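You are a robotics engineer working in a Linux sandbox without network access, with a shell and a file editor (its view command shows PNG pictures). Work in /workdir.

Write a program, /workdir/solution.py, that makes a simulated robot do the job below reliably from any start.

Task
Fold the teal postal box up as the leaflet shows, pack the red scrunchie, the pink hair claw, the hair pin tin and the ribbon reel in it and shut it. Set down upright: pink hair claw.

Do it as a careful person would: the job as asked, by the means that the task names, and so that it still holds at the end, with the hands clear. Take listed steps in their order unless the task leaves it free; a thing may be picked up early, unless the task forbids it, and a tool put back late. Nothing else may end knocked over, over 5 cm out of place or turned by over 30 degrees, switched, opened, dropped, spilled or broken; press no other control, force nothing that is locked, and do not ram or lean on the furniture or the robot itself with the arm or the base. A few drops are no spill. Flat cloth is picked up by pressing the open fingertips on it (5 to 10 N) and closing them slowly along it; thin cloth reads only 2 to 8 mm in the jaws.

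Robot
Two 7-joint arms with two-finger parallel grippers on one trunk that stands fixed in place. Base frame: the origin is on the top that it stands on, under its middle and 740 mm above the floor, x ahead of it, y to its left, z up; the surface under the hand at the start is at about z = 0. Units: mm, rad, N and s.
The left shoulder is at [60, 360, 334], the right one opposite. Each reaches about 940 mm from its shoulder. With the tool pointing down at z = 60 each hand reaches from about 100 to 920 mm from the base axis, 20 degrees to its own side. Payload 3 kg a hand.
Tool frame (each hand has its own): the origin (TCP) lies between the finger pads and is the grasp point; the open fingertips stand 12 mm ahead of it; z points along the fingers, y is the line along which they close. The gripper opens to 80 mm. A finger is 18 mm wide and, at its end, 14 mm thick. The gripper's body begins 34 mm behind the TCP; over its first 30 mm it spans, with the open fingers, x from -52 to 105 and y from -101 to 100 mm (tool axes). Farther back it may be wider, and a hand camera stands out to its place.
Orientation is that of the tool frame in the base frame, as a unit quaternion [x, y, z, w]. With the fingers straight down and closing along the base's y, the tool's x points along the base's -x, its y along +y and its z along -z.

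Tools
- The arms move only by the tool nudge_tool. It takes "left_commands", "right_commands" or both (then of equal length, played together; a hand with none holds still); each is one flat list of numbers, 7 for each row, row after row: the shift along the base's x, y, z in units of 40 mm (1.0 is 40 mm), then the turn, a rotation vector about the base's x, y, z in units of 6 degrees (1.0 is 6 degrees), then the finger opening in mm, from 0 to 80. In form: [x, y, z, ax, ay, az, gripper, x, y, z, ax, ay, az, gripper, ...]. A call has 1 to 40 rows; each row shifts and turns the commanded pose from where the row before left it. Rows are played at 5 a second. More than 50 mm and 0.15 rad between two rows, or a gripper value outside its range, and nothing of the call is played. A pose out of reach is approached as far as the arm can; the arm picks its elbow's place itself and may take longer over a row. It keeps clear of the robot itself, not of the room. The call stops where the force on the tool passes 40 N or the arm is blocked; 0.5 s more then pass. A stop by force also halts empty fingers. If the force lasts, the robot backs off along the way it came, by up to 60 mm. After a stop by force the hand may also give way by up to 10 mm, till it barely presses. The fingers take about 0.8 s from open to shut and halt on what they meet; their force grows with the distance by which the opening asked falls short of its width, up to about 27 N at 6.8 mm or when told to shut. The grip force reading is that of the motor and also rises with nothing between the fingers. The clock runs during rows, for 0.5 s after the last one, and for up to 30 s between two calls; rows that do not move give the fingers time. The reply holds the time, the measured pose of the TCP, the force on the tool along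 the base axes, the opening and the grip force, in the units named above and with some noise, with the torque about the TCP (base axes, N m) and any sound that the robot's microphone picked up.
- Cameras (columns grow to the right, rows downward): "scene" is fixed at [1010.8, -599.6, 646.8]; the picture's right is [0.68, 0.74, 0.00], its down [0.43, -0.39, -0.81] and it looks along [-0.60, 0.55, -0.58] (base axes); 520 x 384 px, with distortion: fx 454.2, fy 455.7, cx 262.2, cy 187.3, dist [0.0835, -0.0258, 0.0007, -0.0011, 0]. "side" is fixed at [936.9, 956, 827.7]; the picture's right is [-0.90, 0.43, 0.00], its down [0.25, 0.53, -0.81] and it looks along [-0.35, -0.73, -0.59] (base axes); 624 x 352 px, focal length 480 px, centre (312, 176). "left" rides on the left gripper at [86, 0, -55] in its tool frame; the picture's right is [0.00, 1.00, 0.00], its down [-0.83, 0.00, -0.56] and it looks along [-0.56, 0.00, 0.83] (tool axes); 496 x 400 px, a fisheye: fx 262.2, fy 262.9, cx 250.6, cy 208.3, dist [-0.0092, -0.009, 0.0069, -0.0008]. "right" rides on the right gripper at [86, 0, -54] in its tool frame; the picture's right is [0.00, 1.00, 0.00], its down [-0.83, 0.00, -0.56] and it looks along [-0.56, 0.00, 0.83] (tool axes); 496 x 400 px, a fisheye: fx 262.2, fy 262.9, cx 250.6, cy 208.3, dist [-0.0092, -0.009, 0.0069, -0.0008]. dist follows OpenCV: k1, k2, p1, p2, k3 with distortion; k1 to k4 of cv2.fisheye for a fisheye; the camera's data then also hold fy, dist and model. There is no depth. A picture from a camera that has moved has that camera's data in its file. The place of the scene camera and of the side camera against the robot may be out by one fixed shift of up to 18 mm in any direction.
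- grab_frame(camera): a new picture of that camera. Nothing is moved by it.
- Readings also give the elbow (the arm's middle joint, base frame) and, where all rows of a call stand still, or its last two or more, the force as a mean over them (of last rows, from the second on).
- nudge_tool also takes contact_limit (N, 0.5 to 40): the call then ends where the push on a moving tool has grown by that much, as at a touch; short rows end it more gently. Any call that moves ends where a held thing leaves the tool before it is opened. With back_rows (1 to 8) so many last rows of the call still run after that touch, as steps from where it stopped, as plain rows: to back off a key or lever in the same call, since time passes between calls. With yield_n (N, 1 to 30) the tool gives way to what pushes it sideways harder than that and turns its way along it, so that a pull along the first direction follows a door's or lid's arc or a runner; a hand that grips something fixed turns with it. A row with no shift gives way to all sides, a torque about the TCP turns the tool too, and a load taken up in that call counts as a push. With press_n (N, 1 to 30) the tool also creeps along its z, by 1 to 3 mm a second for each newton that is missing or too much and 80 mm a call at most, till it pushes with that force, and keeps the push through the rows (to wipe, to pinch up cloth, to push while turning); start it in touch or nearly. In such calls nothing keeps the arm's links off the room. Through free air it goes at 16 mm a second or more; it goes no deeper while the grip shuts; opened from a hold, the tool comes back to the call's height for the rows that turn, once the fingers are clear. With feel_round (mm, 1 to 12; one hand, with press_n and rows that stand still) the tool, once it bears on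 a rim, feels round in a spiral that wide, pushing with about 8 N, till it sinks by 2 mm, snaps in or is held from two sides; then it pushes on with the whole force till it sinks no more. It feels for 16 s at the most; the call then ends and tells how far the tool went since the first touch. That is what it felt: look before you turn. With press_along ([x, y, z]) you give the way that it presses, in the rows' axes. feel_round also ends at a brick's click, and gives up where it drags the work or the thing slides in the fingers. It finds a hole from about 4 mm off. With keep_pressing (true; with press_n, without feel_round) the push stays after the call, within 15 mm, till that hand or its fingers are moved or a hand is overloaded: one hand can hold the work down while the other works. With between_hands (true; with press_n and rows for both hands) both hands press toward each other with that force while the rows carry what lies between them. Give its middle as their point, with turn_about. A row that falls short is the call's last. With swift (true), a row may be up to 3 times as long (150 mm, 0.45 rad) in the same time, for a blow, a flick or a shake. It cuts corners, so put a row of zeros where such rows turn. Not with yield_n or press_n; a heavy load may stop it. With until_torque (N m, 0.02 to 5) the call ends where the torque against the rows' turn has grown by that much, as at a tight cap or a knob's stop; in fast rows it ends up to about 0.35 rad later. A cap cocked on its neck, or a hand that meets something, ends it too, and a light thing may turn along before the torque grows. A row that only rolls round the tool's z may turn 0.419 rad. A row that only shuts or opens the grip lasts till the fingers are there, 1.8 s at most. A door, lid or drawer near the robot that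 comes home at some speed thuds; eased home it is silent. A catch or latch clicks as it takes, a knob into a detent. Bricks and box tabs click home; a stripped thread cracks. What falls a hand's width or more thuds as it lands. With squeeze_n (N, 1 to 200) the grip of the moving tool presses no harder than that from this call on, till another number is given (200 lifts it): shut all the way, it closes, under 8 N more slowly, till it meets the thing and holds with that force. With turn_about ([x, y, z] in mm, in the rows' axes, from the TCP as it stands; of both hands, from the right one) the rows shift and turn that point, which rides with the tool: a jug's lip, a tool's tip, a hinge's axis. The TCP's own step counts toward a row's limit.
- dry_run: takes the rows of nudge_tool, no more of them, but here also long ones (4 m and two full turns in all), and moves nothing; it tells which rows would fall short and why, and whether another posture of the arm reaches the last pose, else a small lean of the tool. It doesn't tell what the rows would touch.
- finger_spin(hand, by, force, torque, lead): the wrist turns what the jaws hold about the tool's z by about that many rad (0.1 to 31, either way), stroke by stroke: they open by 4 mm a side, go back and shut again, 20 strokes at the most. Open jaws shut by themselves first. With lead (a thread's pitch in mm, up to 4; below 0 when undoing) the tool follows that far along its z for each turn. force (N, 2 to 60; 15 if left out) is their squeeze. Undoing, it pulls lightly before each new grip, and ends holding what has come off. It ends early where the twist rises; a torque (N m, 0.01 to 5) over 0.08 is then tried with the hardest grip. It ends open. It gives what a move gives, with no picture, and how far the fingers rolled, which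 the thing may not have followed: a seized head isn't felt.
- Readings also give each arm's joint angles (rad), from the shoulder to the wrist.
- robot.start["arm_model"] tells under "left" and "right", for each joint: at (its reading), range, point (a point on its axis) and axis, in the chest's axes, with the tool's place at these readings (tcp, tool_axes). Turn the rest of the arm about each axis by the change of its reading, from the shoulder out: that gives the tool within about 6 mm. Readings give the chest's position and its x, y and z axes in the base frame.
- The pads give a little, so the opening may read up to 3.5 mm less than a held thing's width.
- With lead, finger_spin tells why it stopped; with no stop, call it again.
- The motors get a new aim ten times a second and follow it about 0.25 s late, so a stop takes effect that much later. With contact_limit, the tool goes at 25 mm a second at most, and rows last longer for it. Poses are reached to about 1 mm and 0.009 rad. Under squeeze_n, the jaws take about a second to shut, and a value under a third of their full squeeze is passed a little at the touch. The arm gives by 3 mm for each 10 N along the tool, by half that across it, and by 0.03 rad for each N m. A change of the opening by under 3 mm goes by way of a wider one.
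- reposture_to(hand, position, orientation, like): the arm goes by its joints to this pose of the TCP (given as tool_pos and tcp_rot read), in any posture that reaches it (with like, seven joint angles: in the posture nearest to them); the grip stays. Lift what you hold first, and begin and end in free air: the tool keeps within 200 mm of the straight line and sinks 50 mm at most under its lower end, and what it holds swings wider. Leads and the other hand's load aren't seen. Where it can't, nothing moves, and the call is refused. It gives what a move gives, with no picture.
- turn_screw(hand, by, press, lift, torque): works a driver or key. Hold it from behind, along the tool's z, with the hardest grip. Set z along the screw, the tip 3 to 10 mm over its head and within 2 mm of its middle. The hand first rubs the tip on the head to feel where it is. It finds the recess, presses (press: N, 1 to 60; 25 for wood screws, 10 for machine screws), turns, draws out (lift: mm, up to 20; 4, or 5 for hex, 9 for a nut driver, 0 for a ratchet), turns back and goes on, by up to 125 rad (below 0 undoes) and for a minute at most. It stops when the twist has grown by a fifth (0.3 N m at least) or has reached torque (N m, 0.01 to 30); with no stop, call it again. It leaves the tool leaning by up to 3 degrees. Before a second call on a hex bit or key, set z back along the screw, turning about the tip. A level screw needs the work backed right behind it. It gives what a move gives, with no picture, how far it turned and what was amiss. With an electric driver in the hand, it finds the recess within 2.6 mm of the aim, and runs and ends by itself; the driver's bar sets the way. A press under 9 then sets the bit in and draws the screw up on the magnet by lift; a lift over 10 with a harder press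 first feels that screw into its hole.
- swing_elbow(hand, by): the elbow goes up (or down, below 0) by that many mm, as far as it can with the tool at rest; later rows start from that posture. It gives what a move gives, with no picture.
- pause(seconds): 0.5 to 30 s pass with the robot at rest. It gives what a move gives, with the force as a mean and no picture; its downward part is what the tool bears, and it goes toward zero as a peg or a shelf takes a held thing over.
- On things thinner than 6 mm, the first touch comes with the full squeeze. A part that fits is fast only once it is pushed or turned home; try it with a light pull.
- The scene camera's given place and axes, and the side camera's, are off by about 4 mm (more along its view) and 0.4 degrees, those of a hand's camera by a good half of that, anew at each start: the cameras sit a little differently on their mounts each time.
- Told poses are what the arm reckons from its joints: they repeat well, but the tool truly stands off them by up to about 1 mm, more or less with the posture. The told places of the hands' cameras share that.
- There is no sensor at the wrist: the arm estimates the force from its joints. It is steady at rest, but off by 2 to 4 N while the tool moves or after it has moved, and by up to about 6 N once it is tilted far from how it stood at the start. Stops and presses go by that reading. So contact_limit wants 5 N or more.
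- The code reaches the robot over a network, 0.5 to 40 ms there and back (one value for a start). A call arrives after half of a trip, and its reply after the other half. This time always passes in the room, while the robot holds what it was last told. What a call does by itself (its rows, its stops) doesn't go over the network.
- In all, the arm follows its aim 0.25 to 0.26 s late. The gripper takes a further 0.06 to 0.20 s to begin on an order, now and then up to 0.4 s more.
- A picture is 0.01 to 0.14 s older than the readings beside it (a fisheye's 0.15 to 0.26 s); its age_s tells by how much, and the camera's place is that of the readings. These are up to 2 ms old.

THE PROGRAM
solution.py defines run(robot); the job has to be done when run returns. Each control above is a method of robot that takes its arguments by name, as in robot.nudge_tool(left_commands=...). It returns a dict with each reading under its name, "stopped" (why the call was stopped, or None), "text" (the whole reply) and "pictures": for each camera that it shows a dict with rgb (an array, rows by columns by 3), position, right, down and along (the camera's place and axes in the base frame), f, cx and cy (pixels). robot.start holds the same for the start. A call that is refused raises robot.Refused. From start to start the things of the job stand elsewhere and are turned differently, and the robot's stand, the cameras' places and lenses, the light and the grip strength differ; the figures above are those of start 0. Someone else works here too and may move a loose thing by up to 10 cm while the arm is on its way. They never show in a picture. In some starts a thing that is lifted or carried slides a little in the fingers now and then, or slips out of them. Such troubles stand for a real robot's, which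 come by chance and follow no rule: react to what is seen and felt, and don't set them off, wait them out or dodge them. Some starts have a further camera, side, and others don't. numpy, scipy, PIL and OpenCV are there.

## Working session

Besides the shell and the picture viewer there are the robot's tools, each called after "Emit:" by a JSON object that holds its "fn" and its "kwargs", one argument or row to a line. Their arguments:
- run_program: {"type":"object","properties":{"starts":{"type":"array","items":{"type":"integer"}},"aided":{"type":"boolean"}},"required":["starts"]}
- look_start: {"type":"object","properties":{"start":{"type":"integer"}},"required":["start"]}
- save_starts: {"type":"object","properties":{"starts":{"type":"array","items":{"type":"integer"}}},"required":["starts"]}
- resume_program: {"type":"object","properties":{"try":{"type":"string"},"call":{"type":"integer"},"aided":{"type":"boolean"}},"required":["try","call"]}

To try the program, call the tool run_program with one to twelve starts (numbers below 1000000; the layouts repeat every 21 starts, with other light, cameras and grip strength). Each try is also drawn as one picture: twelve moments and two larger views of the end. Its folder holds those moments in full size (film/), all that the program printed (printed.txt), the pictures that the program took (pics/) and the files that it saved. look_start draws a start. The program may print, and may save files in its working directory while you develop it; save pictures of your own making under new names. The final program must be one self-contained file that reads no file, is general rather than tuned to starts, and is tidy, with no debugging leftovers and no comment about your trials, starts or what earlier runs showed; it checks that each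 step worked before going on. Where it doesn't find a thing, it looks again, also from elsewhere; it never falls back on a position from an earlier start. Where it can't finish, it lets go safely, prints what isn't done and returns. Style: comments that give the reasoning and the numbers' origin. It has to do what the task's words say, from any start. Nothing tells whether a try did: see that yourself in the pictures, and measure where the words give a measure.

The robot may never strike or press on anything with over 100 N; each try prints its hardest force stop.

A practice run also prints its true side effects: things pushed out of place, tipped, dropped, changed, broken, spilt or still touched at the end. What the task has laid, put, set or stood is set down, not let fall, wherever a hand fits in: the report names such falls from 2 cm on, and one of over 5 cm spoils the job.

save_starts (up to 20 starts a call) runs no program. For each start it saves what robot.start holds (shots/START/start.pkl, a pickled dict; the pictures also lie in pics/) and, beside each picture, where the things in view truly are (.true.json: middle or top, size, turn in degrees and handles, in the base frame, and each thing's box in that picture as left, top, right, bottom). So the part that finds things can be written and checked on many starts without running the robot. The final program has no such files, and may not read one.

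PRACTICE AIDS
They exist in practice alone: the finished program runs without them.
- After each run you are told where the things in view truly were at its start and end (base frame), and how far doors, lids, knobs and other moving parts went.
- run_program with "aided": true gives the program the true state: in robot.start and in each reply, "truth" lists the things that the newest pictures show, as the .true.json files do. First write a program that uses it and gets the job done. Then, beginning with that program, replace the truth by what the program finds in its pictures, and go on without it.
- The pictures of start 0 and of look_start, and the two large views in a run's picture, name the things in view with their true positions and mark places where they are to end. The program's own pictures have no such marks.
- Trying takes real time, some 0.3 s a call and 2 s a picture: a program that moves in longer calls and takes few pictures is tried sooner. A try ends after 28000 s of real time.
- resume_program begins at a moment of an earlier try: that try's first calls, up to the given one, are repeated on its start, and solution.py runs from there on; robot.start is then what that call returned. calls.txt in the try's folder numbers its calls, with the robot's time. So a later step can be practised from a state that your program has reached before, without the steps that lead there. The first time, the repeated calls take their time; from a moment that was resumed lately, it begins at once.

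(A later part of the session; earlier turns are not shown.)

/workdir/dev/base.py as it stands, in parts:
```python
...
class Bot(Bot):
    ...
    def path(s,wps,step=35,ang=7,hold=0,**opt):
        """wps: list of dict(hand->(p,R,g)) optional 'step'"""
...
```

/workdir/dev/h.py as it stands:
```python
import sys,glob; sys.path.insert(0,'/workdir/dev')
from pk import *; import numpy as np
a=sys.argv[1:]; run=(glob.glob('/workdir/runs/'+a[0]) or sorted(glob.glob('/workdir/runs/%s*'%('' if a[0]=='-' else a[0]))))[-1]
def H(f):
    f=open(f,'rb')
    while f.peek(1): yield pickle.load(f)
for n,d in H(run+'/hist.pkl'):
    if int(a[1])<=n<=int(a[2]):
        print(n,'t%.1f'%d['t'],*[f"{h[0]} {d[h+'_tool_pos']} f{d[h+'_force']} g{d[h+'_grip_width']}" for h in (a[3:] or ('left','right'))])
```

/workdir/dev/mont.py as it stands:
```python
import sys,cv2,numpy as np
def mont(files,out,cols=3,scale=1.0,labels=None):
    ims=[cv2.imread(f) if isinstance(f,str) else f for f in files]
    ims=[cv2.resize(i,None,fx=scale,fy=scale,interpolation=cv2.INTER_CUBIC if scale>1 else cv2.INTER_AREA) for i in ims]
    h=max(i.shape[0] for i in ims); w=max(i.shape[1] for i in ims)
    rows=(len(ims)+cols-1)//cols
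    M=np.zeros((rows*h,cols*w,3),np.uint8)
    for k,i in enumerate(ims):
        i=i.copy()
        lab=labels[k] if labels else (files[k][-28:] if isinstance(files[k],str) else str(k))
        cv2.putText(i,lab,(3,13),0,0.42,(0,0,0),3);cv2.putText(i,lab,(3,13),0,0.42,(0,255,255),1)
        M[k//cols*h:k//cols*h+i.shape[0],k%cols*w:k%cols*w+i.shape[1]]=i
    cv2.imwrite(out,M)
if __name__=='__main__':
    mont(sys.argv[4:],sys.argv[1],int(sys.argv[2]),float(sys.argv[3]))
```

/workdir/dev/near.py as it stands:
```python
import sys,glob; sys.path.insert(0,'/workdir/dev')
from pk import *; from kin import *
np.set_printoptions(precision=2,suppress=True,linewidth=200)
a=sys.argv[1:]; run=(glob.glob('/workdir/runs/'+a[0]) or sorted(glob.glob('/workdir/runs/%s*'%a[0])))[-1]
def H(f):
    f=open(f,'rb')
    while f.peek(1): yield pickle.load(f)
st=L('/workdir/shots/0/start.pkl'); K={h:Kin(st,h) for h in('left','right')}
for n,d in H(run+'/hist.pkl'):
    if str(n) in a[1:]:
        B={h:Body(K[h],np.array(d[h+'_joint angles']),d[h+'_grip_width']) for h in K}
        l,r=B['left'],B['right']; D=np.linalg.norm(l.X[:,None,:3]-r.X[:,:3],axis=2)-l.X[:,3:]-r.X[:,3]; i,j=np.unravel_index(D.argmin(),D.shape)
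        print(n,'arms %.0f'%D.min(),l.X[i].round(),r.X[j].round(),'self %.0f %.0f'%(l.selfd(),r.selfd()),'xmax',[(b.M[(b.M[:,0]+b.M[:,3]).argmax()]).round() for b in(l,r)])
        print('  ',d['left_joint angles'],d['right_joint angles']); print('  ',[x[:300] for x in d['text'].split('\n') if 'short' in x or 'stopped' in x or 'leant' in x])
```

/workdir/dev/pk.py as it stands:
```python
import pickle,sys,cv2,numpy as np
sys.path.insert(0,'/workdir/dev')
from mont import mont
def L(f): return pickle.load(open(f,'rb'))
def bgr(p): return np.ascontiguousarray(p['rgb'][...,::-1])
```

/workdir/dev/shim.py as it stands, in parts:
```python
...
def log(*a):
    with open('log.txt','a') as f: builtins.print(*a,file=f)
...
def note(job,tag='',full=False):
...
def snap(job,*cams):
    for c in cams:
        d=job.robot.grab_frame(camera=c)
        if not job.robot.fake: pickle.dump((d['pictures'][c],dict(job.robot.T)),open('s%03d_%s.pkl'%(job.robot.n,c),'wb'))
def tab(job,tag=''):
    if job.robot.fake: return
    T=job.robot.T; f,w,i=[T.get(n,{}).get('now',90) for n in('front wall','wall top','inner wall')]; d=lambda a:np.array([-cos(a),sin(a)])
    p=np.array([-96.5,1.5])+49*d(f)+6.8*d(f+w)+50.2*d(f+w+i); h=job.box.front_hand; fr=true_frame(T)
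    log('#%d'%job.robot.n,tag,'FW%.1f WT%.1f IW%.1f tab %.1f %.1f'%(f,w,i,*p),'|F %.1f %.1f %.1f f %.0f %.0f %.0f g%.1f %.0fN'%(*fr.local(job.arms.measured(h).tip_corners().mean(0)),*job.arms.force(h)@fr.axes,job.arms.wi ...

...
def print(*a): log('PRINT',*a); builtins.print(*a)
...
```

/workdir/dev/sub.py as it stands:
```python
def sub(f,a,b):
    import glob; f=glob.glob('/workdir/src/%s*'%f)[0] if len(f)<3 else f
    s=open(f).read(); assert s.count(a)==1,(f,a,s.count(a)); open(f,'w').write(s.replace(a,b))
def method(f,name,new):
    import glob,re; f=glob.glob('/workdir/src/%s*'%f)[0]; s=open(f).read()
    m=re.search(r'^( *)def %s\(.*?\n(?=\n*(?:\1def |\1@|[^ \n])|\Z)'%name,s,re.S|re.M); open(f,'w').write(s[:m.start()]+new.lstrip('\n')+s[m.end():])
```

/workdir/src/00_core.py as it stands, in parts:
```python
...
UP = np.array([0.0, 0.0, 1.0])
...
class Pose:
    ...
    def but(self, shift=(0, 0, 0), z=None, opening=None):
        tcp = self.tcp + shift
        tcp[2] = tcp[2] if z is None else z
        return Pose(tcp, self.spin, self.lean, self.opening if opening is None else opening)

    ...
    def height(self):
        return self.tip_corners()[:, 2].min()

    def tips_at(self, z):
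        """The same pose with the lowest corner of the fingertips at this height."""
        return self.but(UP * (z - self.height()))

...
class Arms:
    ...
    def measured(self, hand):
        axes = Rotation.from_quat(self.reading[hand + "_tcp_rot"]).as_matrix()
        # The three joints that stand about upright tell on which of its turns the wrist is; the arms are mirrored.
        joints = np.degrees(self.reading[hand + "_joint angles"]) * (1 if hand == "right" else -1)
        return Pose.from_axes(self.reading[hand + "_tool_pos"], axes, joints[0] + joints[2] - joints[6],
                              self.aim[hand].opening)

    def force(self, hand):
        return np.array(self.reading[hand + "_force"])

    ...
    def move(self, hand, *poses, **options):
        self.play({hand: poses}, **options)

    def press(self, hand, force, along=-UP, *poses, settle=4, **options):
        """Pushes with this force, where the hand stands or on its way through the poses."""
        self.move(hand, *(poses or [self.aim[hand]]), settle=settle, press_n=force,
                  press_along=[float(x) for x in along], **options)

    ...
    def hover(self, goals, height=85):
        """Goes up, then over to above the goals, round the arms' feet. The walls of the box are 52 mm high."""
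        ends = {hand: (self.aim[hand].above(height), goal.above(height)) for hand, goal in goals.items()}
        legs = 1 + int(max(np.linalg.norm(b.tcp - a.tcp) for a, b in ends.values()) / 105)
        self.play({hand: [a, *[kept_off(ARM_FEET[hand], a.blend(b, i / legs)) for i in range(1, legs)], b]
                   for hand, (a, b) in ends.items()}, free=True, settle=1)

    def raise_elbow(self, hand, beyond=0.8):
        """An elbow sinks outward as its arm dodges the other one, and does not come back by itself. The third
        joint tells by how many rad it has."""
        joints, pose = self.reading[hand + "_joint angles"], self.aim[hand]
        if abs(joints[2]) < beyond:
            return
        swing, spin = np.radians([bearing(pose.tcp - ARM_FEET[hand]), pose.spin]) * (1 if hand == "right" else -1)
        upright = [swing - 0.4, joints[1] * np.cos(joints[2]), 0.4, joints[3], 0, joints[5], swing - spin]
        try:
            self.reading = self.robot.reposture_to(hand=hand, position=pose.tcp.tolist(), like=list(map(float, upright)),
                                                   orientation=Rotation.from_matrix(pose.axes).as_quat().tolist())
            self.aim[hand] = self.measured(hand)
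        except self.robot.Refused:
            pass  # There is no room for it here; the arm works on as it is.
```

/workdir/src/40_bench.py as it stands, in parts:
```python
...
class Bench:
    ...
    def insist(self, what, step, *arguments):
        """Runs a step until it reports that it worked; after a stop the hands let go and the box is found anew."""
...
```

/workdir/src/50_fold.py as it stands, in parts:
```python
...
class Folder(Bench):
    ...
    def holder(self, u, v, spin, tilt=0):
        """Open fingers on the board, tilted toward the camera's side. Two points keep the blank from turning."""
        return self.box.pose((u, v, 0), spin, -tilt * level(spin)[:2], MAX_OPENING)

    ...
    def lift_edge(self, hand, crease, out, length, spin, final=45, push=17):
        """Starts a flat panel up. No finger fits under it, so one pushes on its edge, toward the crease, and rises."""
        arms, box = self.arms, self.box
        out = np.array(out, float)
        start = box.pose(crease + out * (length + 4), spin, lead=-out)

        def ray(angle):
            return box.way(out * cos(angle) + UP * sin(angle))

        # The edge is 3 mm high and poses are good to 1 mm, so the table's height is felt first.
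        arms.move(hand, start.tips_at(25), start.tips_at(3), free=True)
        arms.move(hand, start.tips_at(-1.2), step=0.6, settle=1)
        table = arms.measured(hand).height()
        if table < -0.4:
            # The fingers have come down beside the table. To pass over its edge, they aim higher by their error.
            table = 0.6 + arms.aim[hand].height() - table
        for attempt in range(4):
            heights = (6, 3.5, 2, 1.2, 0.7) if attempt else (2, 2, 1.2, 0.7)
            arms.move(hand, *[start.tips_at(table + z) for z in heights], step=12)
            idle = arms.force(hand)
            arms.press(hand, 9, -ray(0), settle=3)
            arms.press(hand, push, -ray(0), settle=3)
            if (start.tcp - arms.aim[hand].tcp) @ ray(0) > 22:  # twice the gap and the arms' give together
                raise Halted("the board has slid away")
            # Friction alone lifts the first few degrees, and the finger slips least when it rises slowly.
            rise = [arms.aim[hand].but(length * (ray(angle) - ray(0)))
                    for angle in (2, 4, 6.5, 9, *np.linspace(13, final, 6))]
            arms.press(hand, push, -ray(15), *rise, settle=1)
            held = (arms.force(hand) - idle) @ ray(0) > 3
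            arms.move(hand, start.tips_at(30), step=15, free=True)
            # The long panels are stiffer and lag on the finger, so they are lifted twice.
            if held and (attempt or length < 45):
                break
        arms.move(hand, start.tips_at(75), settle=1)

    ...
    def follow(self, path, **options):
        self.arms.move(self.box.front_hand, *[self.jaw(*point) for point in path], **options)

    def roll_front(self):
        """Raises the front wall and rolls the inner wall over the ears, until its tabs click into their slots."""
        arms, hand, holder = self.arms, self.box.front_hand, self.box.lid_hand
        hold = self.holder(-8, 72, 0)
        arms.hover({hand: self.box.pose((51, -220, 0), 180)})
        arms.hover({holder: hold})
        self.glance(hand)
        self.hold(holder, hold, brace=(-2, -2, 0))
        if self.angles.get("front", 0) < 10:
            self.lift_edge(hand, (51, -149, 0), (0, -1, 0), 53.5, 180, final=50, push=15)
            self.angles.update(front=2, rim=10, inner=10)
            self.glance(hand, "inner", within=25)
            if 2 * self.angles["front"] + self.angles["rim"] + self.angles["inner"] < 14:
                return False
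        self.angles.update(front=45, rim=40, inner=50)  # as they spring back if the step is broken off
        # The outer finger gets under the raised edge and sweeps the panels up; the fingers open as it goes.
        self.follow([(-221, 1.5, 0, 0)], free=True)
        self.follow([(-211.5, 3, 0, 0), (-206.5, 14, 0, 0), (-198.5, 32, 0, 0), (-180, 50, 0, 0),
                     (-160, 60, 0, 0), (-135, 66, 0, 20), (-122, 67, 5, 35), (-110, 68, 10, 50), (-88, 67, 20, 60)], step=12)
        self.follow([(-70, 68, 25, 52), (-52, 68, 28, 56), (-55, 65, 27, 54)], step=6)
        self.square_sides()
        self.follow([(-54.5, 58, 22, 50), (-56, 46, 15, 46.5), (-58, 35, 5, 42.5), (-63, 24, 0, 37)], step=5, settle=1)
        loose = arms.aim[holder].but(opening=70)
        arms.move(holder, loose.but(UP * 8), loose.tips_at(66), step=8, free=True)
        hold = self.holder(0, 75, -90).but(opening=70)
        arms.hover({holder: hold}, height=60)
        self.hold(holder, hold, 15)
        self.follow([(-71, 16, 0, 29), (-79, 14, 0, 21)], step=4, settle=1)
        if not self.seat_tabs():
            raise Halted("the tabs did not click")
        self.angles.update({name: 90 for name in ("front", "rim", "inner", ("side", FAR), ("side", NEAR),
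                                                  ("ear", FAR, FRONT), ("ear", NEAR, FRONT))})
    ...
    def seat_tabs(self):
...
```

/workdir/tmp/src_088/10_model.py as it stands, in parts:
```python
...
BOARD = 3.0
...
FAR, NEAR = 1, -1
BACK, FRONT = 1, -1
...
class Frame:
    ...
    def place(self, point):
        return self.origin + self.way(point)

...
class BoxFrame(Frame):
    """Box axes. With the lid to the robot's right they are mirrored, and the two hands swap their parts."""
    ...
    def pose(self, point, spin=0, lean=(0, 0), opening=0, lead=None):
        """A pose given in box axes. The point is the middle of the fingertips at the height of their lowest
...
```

```bash
cd /workdir && cat dev/j.py; python3 dev/j.py 100_start61 165 180 right; python3 dev/j.py 100_start103 145 180 right | cut -c1-140; ls runs | grep -E "start(19|40|61|103)$"
```

```text
import sys,glob; sys.path.insert(0,'/workdir/dev')
from pk import *; import numpy as np
np.set_printoptions(precision=2,suppress=True,linewidth=200)
a=sys.argv[1:]; f=open('/workdir/runs/%s/hist.pkl'%a[0],'rb'); last={}
while f.peek(1):
    n,d=pickle.load(f)
    if int(a[1])<=n<=int(a[2]):
        for h in a[3:] or ('left','right'):
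            q=np.array(d[h+'_joint angles'])
            if abs(q-last.get(h,9)).max()>.08: print(n,h[0],np.round(d[h+'_tool_pos']).astype(int),q); last[h]=q
165 r [ 682 -178   87] [-0.26  0.75  0.6   1.8  -0.59  0.78 -3.36]
167 r [ 684 -180   13] [-0.2   0.9   0.52  1.74 -0.66  0.69 -3.32]
168 r [ 607 -113   69] [-0.38  0.85  0.79  1.87 -0.36  0.85 -3.46]
169 r [580 -90  65] [-0.44  0.92  0.88  1.88 -0.34  0.89 -3.45]
175 r [578 -88  38] [-0.13  0.73  0.59  2.02 -0.7   0.6  -3.05]
145 r [ 685 -172   13] [-0.34  0.99  0.7   1.7  -0.87  0.8  -3.2 ]
146 r [ 610 -104   70] [-0.49  0.98  0.94  1.83 -0.57  0.91 -3.3 ]
153 r [581 -78  37] [-0.24  0.82  0.73  1.97 -0.87  0.69 -2.94]
176 r [592 -88  83] [-0.3   0.73  0.79  1.99 -0.79  0.74 -3.  ]
177 r [ 536 -147   97] [ 0.09  0.35  0.31  2.32 -0.23  0.49 -0.26]
178 r [ 535 -148   40] [ 0.14  0.5   0.24  2.29 -0.3   0.39 -0.2 ]
179 r [ 644 -257   40] [-0.06  0.63  0.22  2.02 -0.26  0.52 -0.45]
065_start19
073_start19
087_start19
088_start40
093_start61
100_start103
100_start61
```

```bash
cd /workdir && python3 - <<'E'
import sys; sys.path.insert(0,'dev')
from sub import *
sub('00','''    def raise_elbow(self''','''    def lower_elbow(self, hand, height):
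        """Swings an elbow out and down to this height, which turns the bulk of the wrist away from the other arm."""
        above = self.reading[hand + "_elbow"][2] - height
        if above > 10:
            with suppress(self.robot.Refused):
                self.reading = self.robot.swing_elbow(hand=hand, by=-above)

    def raise_elbow(self''')
sub('50','''        loose = arms.aim[holder].but(opening=70)
''','''        if self.box.skew == BACK:
            arms.lower_elbow(hand, 465)  # leaves 20 mm between the wrists for the next hold
        loose = arms.aim[holder].but(opening=70)
''')
E
python3 - <<'E'
import sys; sys.path.insert(0,'/workdir/dev')
from pk import *
f=open('/workdir/runs/100_start61/hist.pkl','rb')
while f.peek(1):
    n,d=pickle.load(f)
    if n in(169,175): print(d['right_elbow'],d['left_elbow'])
E
grep -n "roll_front\|PRINT" runs/100_start61/log.txt | head -8 | cut -c1-150; python3 dev/h.py 100_start61 119 130 right| cut -c1-120; python3 dev/state 100_start61 160
```

```text
[344.0, -421.9, 482.9] [238.9, 199.1, 555.2]
[324.8, -348.9, 524.8] [246.9, 254.9, 580.1]
17:#131 t318 glance:roll_front 0.82 box 478 -71 49.7 err -2.7 2.4 0.7  
18:PRINT rolling the front wall: the board has slid away
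21:#149 t353 glance:roll_front 0.83 box 480 -73 49.6 err -2.0 1.8 0.5  
22:#166 t379 glance:roll_front 0.91 box 483 -74 49.3 err 0.9 2.1 -0.0 inner 15/10 
26:PRINT rolling the front wall: the arm can: row 1 (row 1: the arm would meet the other arm; short by 20.0 mm and 0.0 rad)
29:#189 t424 glance:roll_front 0.67 box 482 -77 49.2 err -1.6 -1.4 -0.1  
33:PRINT rolling the front wall: the arm can: row 1 (row 1: the arm would meet the other arm; short by 20.0 mm and 0.0 rad)
36:#215 t474 glance:roll_front 0.70 box 481 -77 49.0 err -1.8 3.6 -0.1  
119 t261.3 r [616.9, -188.5, 14.7] f[2.8, -5.8, 10.5] g79.7
120 t271.8 r [616.9, -188.5, 14.7] f[2.8, -5.8, 10.6] g79.7
121 t276.8 r [616.4, -187.3, 14.8] f[1.8, -4.2, 10.8] g79.7
122 t280.1 r [616.3, -187.3, 14.8] f[1.8, -4.1, 10.2] g79.7
123 t283.2 r [615.5, -186.6, 14.5] f[0.5, -3.5, 11.0] g79.7
124 t288.5 r [612.3, -182.9, 14.7] f[-7.8, 3.2, 13.8] g79.7
125 t299.0 r [612.3, -182.8, 14.7] f[-7.6, 3.6, 13.9] g79.7
126 t304.1 r [613.2, -183.8, 14.6] f[-4.5, 2.8, 12.8] g80.0
127 t306.7 r [710.3, -328.1, 135.6] f[0.4, 0.3, 0.7] g79.4
129 t311.9 r [681.2, -173.1, 96.8] f[0.6, 0.7, 0.7] g0.0
130 t318.0 r [681.3, -173.1, 96.9] f[1.5, 1.1, -0.2] g0.0
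    job.mounts['left'][:]=[-2.929, 1.643, -2.511, -0.034, -0.089, -0.046]
    job.mounts['right'][:]=[-0.936, -1.249, -5.513, -0.113, -0.242, -0.034]
    job.box=BoxFrame([480.34, -73.4, 0.0],49.58); job.angles={('side', 1): 82.9, ('side', -1): 77.6, ('ear', 1, -1): 83.4, ('ear', -1, -1): 83.6, ('ear', 1, 1): 88.4, ('ear', -1, 1): 90.8, 'front': 2.0, 'rim': 10.0, 'inner': 10.0}; box=job.box; F,K=box.front_hand,box.lid_hand
```

```bash
cd /workdir && python3 dev/h.py 100_start61 131 166 | cut -c1-140; python3 - <<'E'
# statistics of the probe over the last runs: measured table height, and distance travelled to the edge
import sys,glob,re; sys.path.insert(0,'/workdir/dev')
from pk import *; import numpy as np
for run in sorted(glob.glob('/workdir/runs/098*')+glob.glob('/workdir/runs/100*')):
    f=open(run+'/hist.pkl','rb'); H=[]
    while f.peek(1): H.append(pickle.load(f))
    out=[]
    for i in range(2,len(H)-4):
        for h in('left','right'):
            P=[np.array(H[i+k][1][h+'_tool_pos']) for k in(-2,-1,0,1,2,3)]
            if P[0][2]>50 and 13<P[1][2]<17 and P[2][2]<P[1][2]-0.3 and H[i][1][h+'_grip_width']<2 and abs(P[3][2]-P[2][2])<4:
                out.append('%d:%.1f/%.0f'%(H[i][0],P[2][2]-12,np.linalg.norm((P[5]-P[2])[:2])))
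    print(run[-9:],' '.join(out))
E
```

```text
132 t319.4 l [421.5, -26.8, 16.9] f[0.4, 0.6, 1.5] g80.0 r [681.3, -173.2, 96.9] f[0.8, 1.3, 0.0] g0.0
133 t320.7 l [421.7, -26.9, 15.5] f[-0.4, 1.8, 6.4] g80.0 r [681.3, -173.1, 96.9] f[1.1, 1.5, 0.4] g0.0
134 t322.6 l [423.0, -29.0, 15.2] f[-2.9, 8.3, 19.0] g80.0 r [681.3, -173.1, 97.1] f[1.2, 1.5, 0.5] g0.0
135 t323.8 l [423.1, -29.2, 15.2] f[-3.0, 8.0, 19.5] g80.0 r [679.5, -173.4, 15.1] f[0.8, 2.0, -0.6] g0.0
136 t326.1 l [423.2, -29.4, 15.2] f[-2.3, 7.2, 18.5] g80.0 r [679.6, -174.3, 14.4] f[-1.8, 3.0, 7.7] g0.0
137 t327.4 l [423.2, -29.5, 15.2] f[-1.9, 7.0, 18.6] g80.0 r [679.7, -174.6, 15.4] f[1.3, 0.6, -0.8] g0.0
138 t328.7 l [423.5, -29.8, 15.3] f[-1.9, 6.9, 18.6] g80.0 r [668.6, -166.0, 15.6] f[0.4, 1.2, 1.1] g0.0
139 t330.0 l [423.5, -29.8, 15.3] f[-1.7, 6.4, 18.4] g80.0 r [653.4, -152.6, 15.7] f[0.3, -0.3, 1.8] g0.0
140 t332.4 l [423.5, -29.9, 15.3] f[-1.5, 6.4, 18.7] g80.0 r [653.3, -153.1, 112.1] f[-0.6, 0.0, -0.2] g14.1
141 t334.7 l [421.8, -29.9, 103.9] f[1.1, -1.1, -0.5] g80.0 r [653.3, -152.9, 111.7] f[0.7, -0.1, -0.8] g14.1
142 t336.4 l [338.8, 40.8, 103.7] f[0.6, 0.5, 0.0] g80.0 r [737.0, -224.0, 111.8] f[0.9, -0.4, -0.7] g14.1
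143 t339.7 l [387.9, 332.6, 142.3] f[0.5, -0.9, 0.2] g80.0 r [447.2, -46.3, 263.9] f[0.7, 0.9, -1.4] g79.4
144 t343.3 l [388.1, 332.2, 142.3] f[0.8, 0.4, 0.5] g80.0 r [446.9, -46.1, 264.4] f[0.8, 0.6, 0.5] g79.4
146 t347.8 l [389.4, 331.1, 142.4] f[-0.2, 1.2, 0.1] g80.0 r [725.7, -309.8, 141.2] f[0.7, -0.3, 0.0] g79.4
147 t349.9 l [389.3, 331.3, 142.4] f[-0.2, 0.3, 0.4] g80.0 r [680.3, -178.1, 97.5] f[-0.3, -0.2, -0.4] g0.0
148 t353.2 l [420.7, -32.9, 96.7] f[-0.1, 1.7, 0.9] g80.0 r [680.2, -178.6, 97.3] f[0.4, 0.3, -0.3] g0.0
150 t354.4 l [421.0, -31.4, 17.5] f[1.3, -1.8, 0.7] g80.0 r [680.3, -178.3, 97.4] f[0.6, -0.1, 0.3] g0.0
151 t355.8 l [421.4, -31.4, 15.5] f[-0.2, -0.1, 7.4] g80.0 r [680.2, -178.3, 97.4] f[0.7, 0.0, 0.1] g0.0
152 t357.7 l [422.3, -33.6, 15.4] f[-2.6, 7.4, 21.2] g80.0 r [680.2, -178.2, 97.6] f[1.4, 0.0, -0.3] g0.0
153 t359.5 l [422.5, -33.9, 15.4] f[-1.9, 6.4, 20.6] g80.0 r [681.8, -178.7, 15.0] f[-0.2, 1.2, -0.8] g0.0
154 t361.8 l [422.6, -34.1, 15.4] f[-1.4, 5.7, 20.0] g80.0 r [680.9, -177.6, 12.0] f[0.3, 1.0, 1.3] g0.0
155 t363.2 l [422.6, -34.1, 15.2] f[-1.3, 5.4, 19.7] g80.0 r [680.6, -177.7, 12.4] f[0.5, -0.2, 0.0] g0.0
156 t364.5 l [422.6, -34.1, 15.2] f[-1.2, 5.5, 19.8] g80.0 r [679.9, -177.3, 13.5] f[7.7, -5.6, -0.5] g0.0
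157 t365.8 l [421.8, -33.9, 15.3] f[-2.8, 5.6, 20.4] g80.0 r [679.1, -176.7, 14.2] f[11.7, -7.0, -0.3] g0.0
158 t368.5 l [421.2, -33.9, 15.4] f[-4.2, 5.9, 20.9] g80.0 r [662.5, -162.3, 56.6] f[4.3, -5.2, 5.5] g0.0
159 t369.4 l [421.4, -34.0, 15.4] f[-3.7, 5.2, 20.4] g80.0 r [678.4, -174.6, 39.4] f[1.6, 1.4, 0.1] g0.0
160 t371.1 l [421.5, -34.2, 15.4] f[-3.2, 4.6, 20.5] g80.0 r [681.4, -178.4, 12.7] f[1.0, 1.1, 0.1] g0.0
161 t372.4 l [421.5, -34.2, 15.4] f[-3.2, 4.2, 20.4] g80.0 r [678.6, -176.1, 14.4] f[5.9, -6.1, 2.1] g0.0
162 t373.8 l [421.5, -34.2, 15.4] f[-3.3, 4.2, 20.6] g80.0 r [677.4, -175.1, 17.0] f[11.2, -8.8, 5.5] g0.0
163 t376.5 l [421.5, -34.2, 15.4] f[-3.1, 4.4, 20.6] g80.0 r [653.8, -154.2, 53.1] f[3.5, -3.0, 3.4] g0.0
164 t377.6 l [421.6, -34.3, 15.4] f[-3.3, 4.3, 20.3] g80.0 r [679.5, -176.2, 40.5] f[0.6, 1.7, -0.1] g0.0
165 t378.7 l [421.6, -34.4, 15.4] f[-2.8, 4.3, 20.2] g80.0 r [681.7, -178.1, 87.0] f[0.3, 0.2, -0.3] g0.0
8_start46 33:-2.4/5 69:0.6/5 94:0.5/6 157:0.4/6 216:0.3/5 246:0.7/6 275:0.3/4
8_start47 32:-1.2/6 60:0.4/8 121:0.4/3 180:0.2/7 237:0.7/5 267:0.5/3
8_start48 63:-0.6/6 91:0.0/6 153:-0.1/5 215:-0.2/7 246:0.0/5 275:-0.1/6
8_start49 56:0.5/7 84:0.6/8 146:0.4/4 210:0.6/6 241:0.4/4 270:0.2/3
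8_start51 42:-2.7/5 59:-1.3/4 76:-2.2/2 93:-1.9/3 110:-0.7/2 127:-1.4/3 145:-1.5/3 162:-1.5/2
8_start54 32:0.3/9 60:0.3/7 121:0.3/6 180:0.2/6 210:-1.5/2 244:-1.5/2 279:-1.9/2 313:-1.7/2 332:-0.5/6 361:0.3/6
8_start57 39:-1.1/4 75:0.5/6 138:0.4/5 198:0.4/5 229:-0.7/6 253:0.5/6
8_start59 46:-1.5/8 74:0.2/7 139:0.0/4 199:-0.2/8 257:0.3/4 286:0.3/3
8_start60 56:0.3/8 84:0.3/8 146:0.4/2 210:0.2/5 241:0.4/5 270:0.2/4
8_start62 67:0.3/6 95:0.4/7 159:0.2/4 217:0.2/6 243:0.4/5 272:0.4/4
_start100 63:0.1/7 104:0.4/7 168:0.3/4 230:0.1/5 261:0.4/5 291:0.2/6
_start101 46:-2.1/7 76:0.5/5 141:0.5/6 199:0.5/6 224:0.4/5 253:0.4/5
_start102 68:0.6/6 96:0.5/8 157:0.8/4 220:0.7/8 250:0.4/5 279:0.5/5
_start103 32:-2.2/6 60:0.5/6 122:0.3/3 193:0.2/4 223:-0.9/6 253:0.2/8
_start104 57:0.2/7 97:0.4/5 114:0.7/2 178:0.4/3 236:0.1/6 262:0.4/5 291:0.5/5
_start105 107:0.5/7 135:0.5/8 201:0.4/5 262:0.4/6 292:0.5/4 321:0.6/5
_start106 64:0.1/7 92:0.5/7 155:-0.1/5 214:-0.1/6 244:0.3/7 273:0.6/5
_start107 78:0.3/8 106:0.1/9 169:0.5/3 236:0.4/6 261:0.2/16 296:0.1/3
0_start51 32:-0.8/7 60:0.3/7 121:0.6/5 183:0.6/7 209:-1.7/5 238:0.2/5
0_start54 32:0.3/8 60:0.3/7 121:0.3/5 191:0.6/5 222:0.4/5 251:0.3/6
00_start6 63:0.0/6 91:-0.1/8 153:0.2/4 213:0.0/6 244:-0.1/5 273:-0.1/5
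0_start61 44:-1.2/6 72:-0.2/6 136:2.4/34 154:0.0/2
```

```bash
cd /workdir && python3 - <<'E'
import sys; sys.path.insert(0,'dev')
from sub import *
sub('50','''        start = box.pose(crease + out * (length + 4), spin, lead=-out)

        def ray''','''
        def ray''')
sub('50','''        arms.move(hand, start.tips_at(25), start.tips_at(3), free=True)
        arms.move(hand, start.tips_at(-1.2), step=0.6, settle=1)
        table = arms.measured(hand).height()
''','''        for gap in (4, 9):
            start = box.pose(crease + out * (length + gap), spin, lead=-out)
            arms.move(hand, start.tips_at(25), start.tips_at(3), free=True)
            arms.move(hand, start.tips_at(-1.2), step=0.6, settle=1)
            table = arms.measured(hand).height()
            if table < BOARD / 2:  # else the fingers stand on the board
                break
''')
sub('50','''"the board has slid away"''','''"the fingers found no firm edge"''')
sub('50','''(51, -149, 0), (0, -1, 0), 53.5''','''(51, -151.5, 0), (0, -1, 0), 53.5''')
E
cat > tmp/b3 <<'E'
    job.mounts['left'][:]=[-2.929, 1.643, -2.511, -0.034, -0.089, -0.046]
    job.mounts['right'][:]=[-0.936, -1.249, -5.513, -0.113, -0.242, -0.034]
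    job.box=BoxFrame([483, -74, 0.0],49.3); job.angles={('side', 1): 82.9, ('side', -1): 77.6, ('ear', 1, -1): 83.4, ('ear', -1, -1): 83.6, ('ear', 1, 1): 88.4, ('ear', -1, 1): 90.8, 'front': 2.0, 'rim': 10.0, 'inner': 10.0}; box=job.box; F,K=box.front_hand,box.lid_hand
    job.robot.strict=False; self=job; arms=a; hand,holder=F,K
    a.aim[F]=a.aim[F].but(opening=37)
    snap(job,'scene'); tab(job,'before')
    arms.lower_elbow(hand, 465); log(a.reading['text'])
    snap(job,'scene'); tab(job,'after')
    loose = arms.aim[holder].but(opening=70)
    arms.move(holder, loose.but(UP * 8), loose.tips_at(66), step=8, free=True)
    hold = self.holder(0, 75, -90).but(opening=70)
    arms.hover({holder: hold}, height=60)
    self.hold(holder, hold, 15)
    self.follow([(-71, 16, 0, 29), (-79, 14, 0, 21)], step=4, settle=1)
    log(self.seat_tabs())
    snap(job,'scene'); tab(job,'seated')
    self.angles.update({name: 90 for name in ("front", "rim", "inner", ("side", FAR), ("side", NEAR),
                                              ("ear", FAR, FRONT), ("ear", NEAR, FRONT))})
    arms.hover({holder: arms.aim[holder].but(self.box.v * 100)}, height=62)
    loose = arms.aim[hand].but(opening=30)
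    arms.move(hand, loose, loose.tips_at(70), free=True)
    job.insist('tow',job.tow,BoxFrame(job.box.place((0,-150,0)),48))
    note(job,'end',True)
E
sh dev/mk < tmp/b3
```

```text
(no output)
```

Emit:
{"fn": "resume_program", "kwargs": {
  "try": "100_start61",
  "call": 175,
  "aided": true
}}

```text
start 61: the program ran to its end; ended at 455 s after 34 calls; force stops 1, the hardest at 40 N; side effects: none; picture: runs/102_start61/film.png
truly, at the start (base frame, mm): teal postal box middle [490.0, -102.0, 2.0], turned 48.0 degrees; red scrunchie middle [670.0, -343.0, 14.0], its own corners [[698.0, -348.0, 14.0], [678.0, -317.0, 13.0], [641.0, -339.0, 13.0], [657.0, -369.0, 14.0]], 73% lying open; teal postal box inside top [489.0, -101.0, 3.0], turned 48.0 degrees; pink hair claw middle [708.0, -416.0, 19.0], turned 118.0 degrees; hair pin tin middle [628.0, -458.0, 14.0], turned 118.0 degrees; ribbon reel middle [590.0, -385.0, 15.0], turned 118.0 degrees; teal postal box right side middle [567.0, -16.0, 2.0], turned to 0.0 degrees (shut 90.0, open 0.0); teal postal box front wall middle [580.0, -183.0, 2.0], turned to -0.0 degrees (shut 90.0, open 0.0); teal postal box right front ear middle [658.0, -98.0, 2.0], turned to -0.0 degrees (shut 90.0, open 0.0); teal postal box wall top middle [601.0, -202.0, 2.0], turned to -0.0 degrees (shut 90.0, open 0.0); teal postal box inner wall middle [621.0, -220.0, 2.0], turned to 0.0 degrees (shut 90.0, open 0.0); teal postal box left side middle [412.0, -189.0, 2.0], turned to 0.0 degrees (shut 90.0, open 0.0); teal postal box back wall middle [400.0, -21.0, 2.0], turned to -0.0 degrees (shut 90.0, open 0.0); teal postal box right back ear middle [477.0, 65.0, 2.0], turned to 0.0 degrees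 (shut 90.0, open 0.0); teal postal box left front ear middle [504.0, -270.0, 2.0], turned to -0.0 degrees (shut 90.0, open 0.0); teal postal box left back ear middle [323.0, -108.0, 2.0], turned to 0.0 degrees (shut 90.0, open 0.0)
truly, at the end (base frame, mm): teal postal box middle [597.0, -173.0, 2.0], turned 48.0 degrees; red scrunchie middle [670.0, -343.0, 14.0], its own corners [[698.0, -348.0, 14.0], [678.0, -317.0, 13.0], [641.0, -339.0, 13.0], [657.0, -369.0, 14.0]], 73% lying open; teal postal box inside top [596.0, -172.0, 3.0], turned 48.0 degrees; pink hair claw middle [708.0, -416.0, 19.0], turned 118.0 degrees; hair pin tin middle [628.0, -458.0, 14.0], turned 118.0 degrees; ribbon reel middle [590.0, -385.0, 15.0], turned 118.0 degrees; order tray middle [649.0, -401.0, 6.0], turned 118.0 degrees; teal postal box right back ear middle [569.0, -61.0, 26.0], turned to 84.4 degrees (shut 90.0, open 0.0); teal postal box left back ear middle [485.0, -158.0, 26.0], turned to 88.4 degrees (shut 90.0, open 0.0); teal postal box back wall middle [507.0, -92.0, 2.0], turned to -0.1 degrees (shut 90.0, open 0.0); teal postal box wall top middle [667.0, -236.0, 50.0], turned to 92.2 degrees (shut 90.0, open 0.0); teal postal box front wall middle [669.0, -238.0, 26.0], turned to 89.4 degrees (shut 90.0, open 0.0); teal postal box right side middle [658.0, -105.0, 26.0], turned to 89.8 degrees (shut 90.0, open 0.0); teal postal box left side middle [536.0, -241.0, 26.0], turned to 90.2 degrees (shut 90.0, open 0.0); teal postal box left front ear middle [625.0, -282.0, 26.0], turned to 89.6 degrees (shut 90.0, open 0.0); teal postal box inner wall middle [664.0, -233.0, 26.0], turned to 86.9 degrees (shut 90.0, open 0.0)
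truly, parts that move: teal postal box right side turns from 90 (shut) to 0 (open) degrees: 0 at the start, 0 to 140 on the way, 89.8 at the end; teal postal box front wall turns from 90 (shut) to 0 (open) degrees: -0 at the start, -4.7 to 90.6 on the way, 89.4 at the end; teal postal box right front ear turns from 90 (shut) to 0 (open) degrees: -0 at the start, -0.3 to 147.8 on the way, 89.6 at the end; teal postal box wall top turns from 90 (shut) to 0 (open) degrees: -0 at the start, -0.2 to 98.6 on the way, 92.2 at the end; teal postal box inner wall turns from 90 (shut) to 0 (open) degrees: 0 at the start, -0.1 to 104.8 on the way, 86.9 at the end; teal postal box left side turns from 90 (shut) to 0 (open) degrees: 0 at the start, 0 to 139.1 on the way, 90.2 at the end; teal postal box back wall turns from 90 (shut) to 0 (open) degrees: -0 at the start, -0.7 to 1 on the way, -0.1 at the end; teal postal box right back ear turns from 90 (shut) to 0 (open) degrees: 0 at the start, -11.3 to 145.9 on the way, 84.4 at the end
```

```bash
cd /workdir && cut -c1-220 runs/102*/log.txt; python3 dev/j.py 102_start61 0 40 right; python3 dev/near.py 102_start61 4 7 9 12 15 | grep arms | cut -c1-90; echo; python3 dev/near.py 100_start107 262 263 264 265 266 267; python3 dev/h.py 100_start107 254 270; grep -n "wing" runs/100_start107/log.txt | cut -c1-160
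```

```text
#1 before FW90.5 WT98.6 IW32.0 tab -51.5 16.4 |F 52.5 -79.2 26.2 f 2 1 5 g36.8 1N
t: 399.2
left_tool_pos: [413.2, -14.2, 54.4]
left_tcp_rot: [0.347, 0.938, 0.0, 0.002]
left_force: [-0.1, 1.3, 13.5]
left_wrist_torque: [-0.03, 0.09, 0.1]
left_grip_width: 62.1
left_grasp_force: 0.0
left_joint angles: [0.363, 0.475, 0.398, 2.313, -0.452, 0.421, 0.428]
left_elbow: [247.0, 254.9, 580.1]
right_tool_pos: [577.4, -88.0, 37.5]
right_tcp_rot: [0.909, 0.417, 0.0, -0.001]
right_force: [1.5, -0.3, 4.7]
right_wrist_torque: [0.17, 0.2, 0.08]
right_grip_width: 37.1
right_grasp_force: 1.4
right_joint angles: [-0.456, 0.984, 0.96, 1.974, -1.129, 0.852, -2.84]
right_elbow: [350.0, -426.9, 470.2]
chest position: [-0.2, 0.1, 333.8]
chest axes: [[1.0, -0.0001, 0.0003], [0.0001, 1.0, 0.0], [-0.0003, 0.0, 1.0]]
stops so far: 1, the hardest at 40 N
#3 after FW90.5 WT98.4 IW33.1 tab -52.0 15.9 |F 51.8 -78.9 25.5 f 1 -1 5 g37.1 1N
  TXT 14 heard: click, click
True
#24 seated FW89.4 WT92.9 IW86.2 tab -88.9 0.0 |F 50.3 -92.8 17.1 f 2 0 -1 g16.3 0N
#34 t455 look:tow 0.83 box 597 -175 48.1 err -1.1 -1.4 -0.0  
#34 t455 end box 597 -173 48.1 LS90 RS90 LFE90 RFE90 LBE88 RBE84 FW89 WT92 IW87 BW-0 LID-0 RW0 |F -19 -340 130.8 f 1 -1 1 g30 |K 1 101 252.1 f -0 -0 -1 g80
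0 r [578 -88  38] [-0.13  0.73  0.59  2.02 -0.7   0.6  -3.05]
2 r [577 -88  38] [-0.46  0.98  0.96  1.97 -1.13  0.85 -2.84]
11 r [587 -96  31] [-0.5   1.06  0.98  1.92 -1.04  0.87 -2.97]
12 r [587 -96  30] [-0.44  0.98  0.93  1.96 -1.15  0.84 -2.84]
13 r [589 -97  29] [-0.49  1.04  0.96  1.93 -1.05  0.86 -2.96]
14 r [588 -97  28] [-0.43  0.98  0.91  1.95 -1.15  0.83 -2.84]
26 r [588 -98  82] [-0.49  0.87  1.    2.   -1.01  0.87 -2.92]
27 r [ 534 -157   97] [-0.24  0.4   0.6   2.33 -0.46  0.52 -0.14]
28 r [ 535 -157   40] [-0.16  0.55  0.49  2.28 -0.61  0.44 -0.02]
29 r [ 646 -256   41] [-0.3   0.69  0.46  2.   -0.55  0.58 -0.3 ]
32 r [ 643 -256   80] [-0.33  0.6   0.51  2.03 -0.47  0.65 -0.34]
33 r [ 837 -414  143] [-0.31  1.03  0.43  1.02 -0.4   1.16 -0.75]
4 arms 18 [495.  -7. 197.  18.] [506. -16. 163.   0.] self 279 330 xmax [array([495.,  -7.
7 arms -15 [508. -19. 141.  18.] [507. -16. 143.   0.] self 292 330 xmax [array([508., -19
9 arms -10 [507. -19. 141.  18.] [512. -22. 135.   0.] self 292 334 xmax [array([507., -19
12 arms -6 [507. -19. 141.  18.] [514. -23. 132.   0.] self 292 334 xmax [array([507., -19
15 arms -5 [507. -19. 141.  18.] [516. -24. 132.   0.] self 292 336 xmax [array([507., -19

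262 arms 34 [ 438. -147.  153.   24.] [ 516. -201.  220.   58.] self 399 344 xmax [array([ 476., -176.,   78.,    0.]), array([ 739., -210.,   82.,    0.])]
   [1.395, 0.867, -0.419, 1.82, -0.101, 0.333, 1.23] [-0.216, 0.756, 0.466, 1.984, -0.637, 0.546, -2.449]
   []
263 arms 31 [ 367. -192.  209.   54.] [ 508. -203.  222.   58.] self 399 337 xmax [array([ 476., -176.,   78.,    0.]), array([ 731., -211.,   84.,    0.])]
   [1.395, 0.867, -0.419, 1.82, -0.101, 0.333, 1.23] [-0.22, 0.738, 0.466, 2.014, -0.642, 0.532, -2.438]
   []
264 arms 22 [ 367. -192.  209.   54.] [ 499. -205.  221.   58.] self 399 330 xmax [array([ 476., -176.,   78.,    0.]), array([ 722., -211.,   83.,    0.])]
   [1.395, 0.867, -0.419, 1.82, -0.101, 0.333, 1.23] [-0.223, 0.723, 0.466, 2.046, -0.649, 0.515, -2.426]
   []
265 arms -7 [ 367. -193.  209.   54.] [ 465. -222.  233.   58.] self 399 295 xmax [array([ 476., -177.,   77.,    0.]), array([ 686., -189.,   96.,    0.])]
   [1.391, 0.867, -0.414, 1.817, -0.101, 0.337, 1.229] [-0.382, 0.686, 0.611, 2.166, -0.817, 0.525, -2.285]
   ["right hand out of reach, approached as far as the arm can: row 8 (row 8: the arm would meet the robot's body; short by 2.0 mm and 0.0 rad)", 'the right forearm leant on something, up to 17 N']
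266 arms 41 [ 367. -193.  210.   54.] [ 515. -208.  249.   58.] self 400 336 xmax [array([ 476., -178.,   78.,    0.]), array([ 736., -209.,  109.,    0.])]
   [1.388, 0.866, -0.41, 1.815, -0.098, 0.339, 1.225] [-0.374, 0.75, 0.641, 2.0, -0.747, 0.646, -2.384]
   ['the right forearm leant on something, up to 17 N']
267 arms 39 [ 438. -149.  153.   24.] [ 517. -212.  220.   58.] self 400 341 xmax [array([ 476., -178.,   78.,    0.]), array([ 739., -209.,   82.,    0.])]
   [1.388, 0.866, -0.41, 1.815, -0.098, 0.339, 1.225] [-0.339, 0.812, 0.592, 1.967, -0.794, 0.606, -2.368]
   []
254 t565.2 l [444.3, -91.6, 79.4] f[-2.7, 1.4, -1.3] g79.4 r [612.5, -205.1, 96.2] f[1.4, 0.5, -1.7] g0.0
255 t566.8 l [443.6, -190.2, 79.4] f[-2.0, 1.6, -1.9] g79.4 r [612.5, -204.9, 96.2] f[1.8, 0.7, -1.3] g0.0
257 t568.1 l [443.9, -190.8, 20.2] f[-2.7, 3.1, -0.5] g79.4 r [612.4, -204.7, 96.1] f[1.2, 0.9, -1.3] g0.0
258 t569.5 l [443.9, -190.9, 17.7] f[-3.8, 4.7, 7.8] g79.0 r [612.4, -204.7, 96.2] f[1.0, 0.9, -1.1] g0.0
259 t571.2 l [444.3, -191.7, 17.4] f[-5.4, 9.4, 23.7] g79.0 r [612.4, -204.7, 96.3] f[0.9, 1.0, -1.1] g0.0
260 t572.3 l [444.3, -191.8, 17.4] f[-5.6, 9.8, 23.5] g79.0 r [627.9, -199.5, 15.1] f[2.1, -0.1, 0.4] g0.0
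261 t574.7 l [444.4, -191.8, 17.4] f[-4.8, 9.7, 23.3] g79.4 r [628.5, -199.4, 12.2] f[0.9, -1.2, 0.7] g0.0
262 t576.0 l [444.4, -191.8, 17.4] f[-5.3, 9.6, 23.7] g79.4 r [628.6, -199.4, 13.7] f[0.3, -1.2, -0.6] g0.0
263 t577.4 l [444.4, -191.9, 17.4] f[-5.4, 9.6, 23.8] g79.4 r [621.3, -199.6, 15.1] f[1.8, -1.7, 1.7] g0.0
264 t578.7 l [444.4, -191.9, 17.4] f[-5.3, 9.3, 23.8] g79.4 r [612.6, -199.8, 15.0] f[2.8, -0.6, 3.1] g0.0
265 t581.3 l [443.2, -193.7, 17.4] f[2.2, 10.7, 24.5] g79.4 r [576.4, -201.6, 26.1] f[-0.3, 0.3, -0.5] g0.0
266 t582.6 l [443.3, -193.8, 17.4] f[-6.4, 5.2, 22.7] g79.4 r [625.1, -197.3, 40.9] f[0.9, 1.4, 0.3] g0.0
267 t584.3 l [443.3, -193.8, 17.4] f[-6.3, 5.4, 23.2] g79.4 r [628.8, -199.7, 12.8] f[1.1, 1.0, -1.0] g0.0
268 t585.7 l [443.3, -193.8, 17.4] f[-6.3, 5.4, 23.5] g79.4 r [623.3, -200.1, 13.7] f[6.2, 0.8, -1.5] g0.0
269 t587.0 l [442.7, -194.2, 17.4] f[-6.9, 5.5, 22.8] g79.4 r [622.3, -200.6, 14.4] f[11.9, 0.9, -1.4] g0.0
270 t589.8 l [441.8, -194.5, 17.2] f[-7.6, 4.3, 23.4] g79.4 r [595.5, -200.4, 39.5] f[0.8, 0.2, 0.3] g0.0
25:#231 t514 glance:fold_wing 0.94 box 484 28 -179.6 err -0.8 1.1 0.1 wing 0/0 
26:#243 t531 glance:fold_over 0.80 box 489 27 -179.7 err 1.0 1.6 0.1 wing 13/14 
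27:#252 t559 look:fold_wing 0.82 box 487 30 -179.9 err -0.1 -1.8 -0.1 wing 95/96 
28:#256 t567 glance:fold_wing 0.86 box 485 27 -179.7 err -1.3 1.3 0.2 wing 0/0 
32:#278 t600 glance:fold_over 0.79 box 484 22 179.9 err -2.8 2.0 0.1 wing 24/24 
34:#288 t632 look:fold_wing 0.86 box 486 26 179.5 err -0.1 -1.8 -0.2 wing 97/93 
```

```bash
cd /workdir && python3 - <<'E'
import sys,glob,re; sys.path.insert(0,'/workdir/dev')
from pk import *; import numpy as np
R=[]
for run in sorted(glob.glob('/workdir/runs/09[3-8]*')+glob.glob('/workdir/runs/100*')):
    try: f=open(run+'/hist.pkl','rb')
    except: continue
    H=[]
    while f.peek(1): H.append(pickle.load(f))
    for i in range(2,len(H)-5):
        dt=np.diff([H[i+k][1]['t'] for k in range(4)])
        for h in('left','right'):
            P=[np.array(H[i+k][1][h+'_tool_pos']) for k in range(5)]; F=[np.array(H[i+k][1][h+'_force']) for k in range(5)]
            if P[0][2]<15.5 and H[i][1][h+'_grip_width']<2 and 37<P[4][2]<44 and abs(dt[0]-1.35)<.2 and abs(dt[1]-1.35)<.2 and np.linalg.norm((P[4]-P[0])[:2])<9:
                d=(P[0]-P[3])*[1,1,0]; L=np.linalg.norm(d); d/=L
                R.append(((F[2]-F[0])@d,(P[0]-P[2])@d,(F[3]-F[0])@d,L,run[-12:],H[i][0]))
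R.sort(); print(len(R))
for r in R[:22]: print('%.1f %.0f | %.1f %.0f %s %d'%r)
print(); print(sum(r[2]<3 for r in R))
for r in sorted(R,key=lambda r:-r[3])[:12]: print('%.1f %.0f | %.1f %.0f %s %d'%r)
E
grep -l "leant on" runs/0[89]*/log.txt runs/10*/log.txt
```

```text
296
2.5 16 | -0.5 52 100_start107 262
4.9 20 | 4.1 48 100_start102 295
7.9 4 | 3.7 19 /098_start62 273
8.7 7 | 2.7 33 100_start107 175
9.8 4 | 6.7 17 /098_start60 271
9.9 6 | 9.4 20 100_start104 237
10.1 3 | 6.3 22 100_start107 170
10.6 5 | -0.0 24 100_start103 224
10.7 4 | 6.7 18 /098_start46 276
10.8 7 | -0.3 33 100_start107 267
10.8 6 | 7.3 20 /098_start57 230
11.0 4 | 7.3 19 100_start105 322
11.1 5 | -0.9 22 /098_start60 211
11.2 11 | 2.2 38 100_start102 290
11.2 6 | 3.0 24 100_start107 237
11.2 5 | -1.5 33 100_start100 262
11.3 5 | -2.3 24 /100_start54 192
11.4 6 | -1.1 24 /093_start44 206
11.5 5 | 6.0 19 s/100_start6 274
11.5 5 | 7.1 21 100_start103 229
11.5 9 | 5.5 29 /098_start46 222
11.5 7 | 7.6 23 /098_start60 247

101
15.1 3 | 1.6 74 /098_start47 122
15.0 4 | 0.8 65 /098_start59 140
13.8 3 | -0.3 53 100_start104 179
14.4 4 | -0.1 53 100_start100 169
2.5 16 | -0.5 52 100_start107 262
12.6 7 | 4.1 50 100_start103 138
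4.9 20 | 4.1 48 100_start102 295
15.9 13 | 3.4 47 100_start107 84
15.4 14 | 2.5 46 100_start104 63
15.6 13 | 0.9 46 100_start100 69
14.7 6 | 2.7 46 100_start103 133
14.4 13 | 4.5 46 /098_start54 38
runs/087_start19/log.txt
runs/100_start107/log.txt
```

```bash
cd /workdir && python3 - <<'E'
import sys; sys.path.insert(0,'dev')
from sub import *
sub('50','''            # Friction alone lifts the first few degrees, and the finger slips least when it rises slowly.
            rise = [arms.aim[hand].but(length * (ray(angle) - ray(0)))
                    for angle in (2, 4, 6.5, 9, *np.linspace(13, final, 6))]
            arms.press(hand, push, -ray(15), *rise, settle=1)
            held = (arms.force(hand) - idle) @ ray(0) > 3
''','''            held = (arms.force(hand) - idle) @ ray(0) > 6  # else the fingers have passed over the edge
            if held:
                # Friction alone lifts the first few degrees, and the finger slips least when it rises slowly.
                rise = [arms.aim[hand].but(length * (ray(angle) - ray(0)))
                        for angle in (2, 4, 6.5, 9, *np.linspace(13, final, 6))]
                arms.press(hand, push, -ray(15), *rise, settle=1)
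                held = (arms.force(hand) - idle) @ ray(0) > 3
''')
E
sh dev/mk < tmp/body
```

```text
(no output)
```

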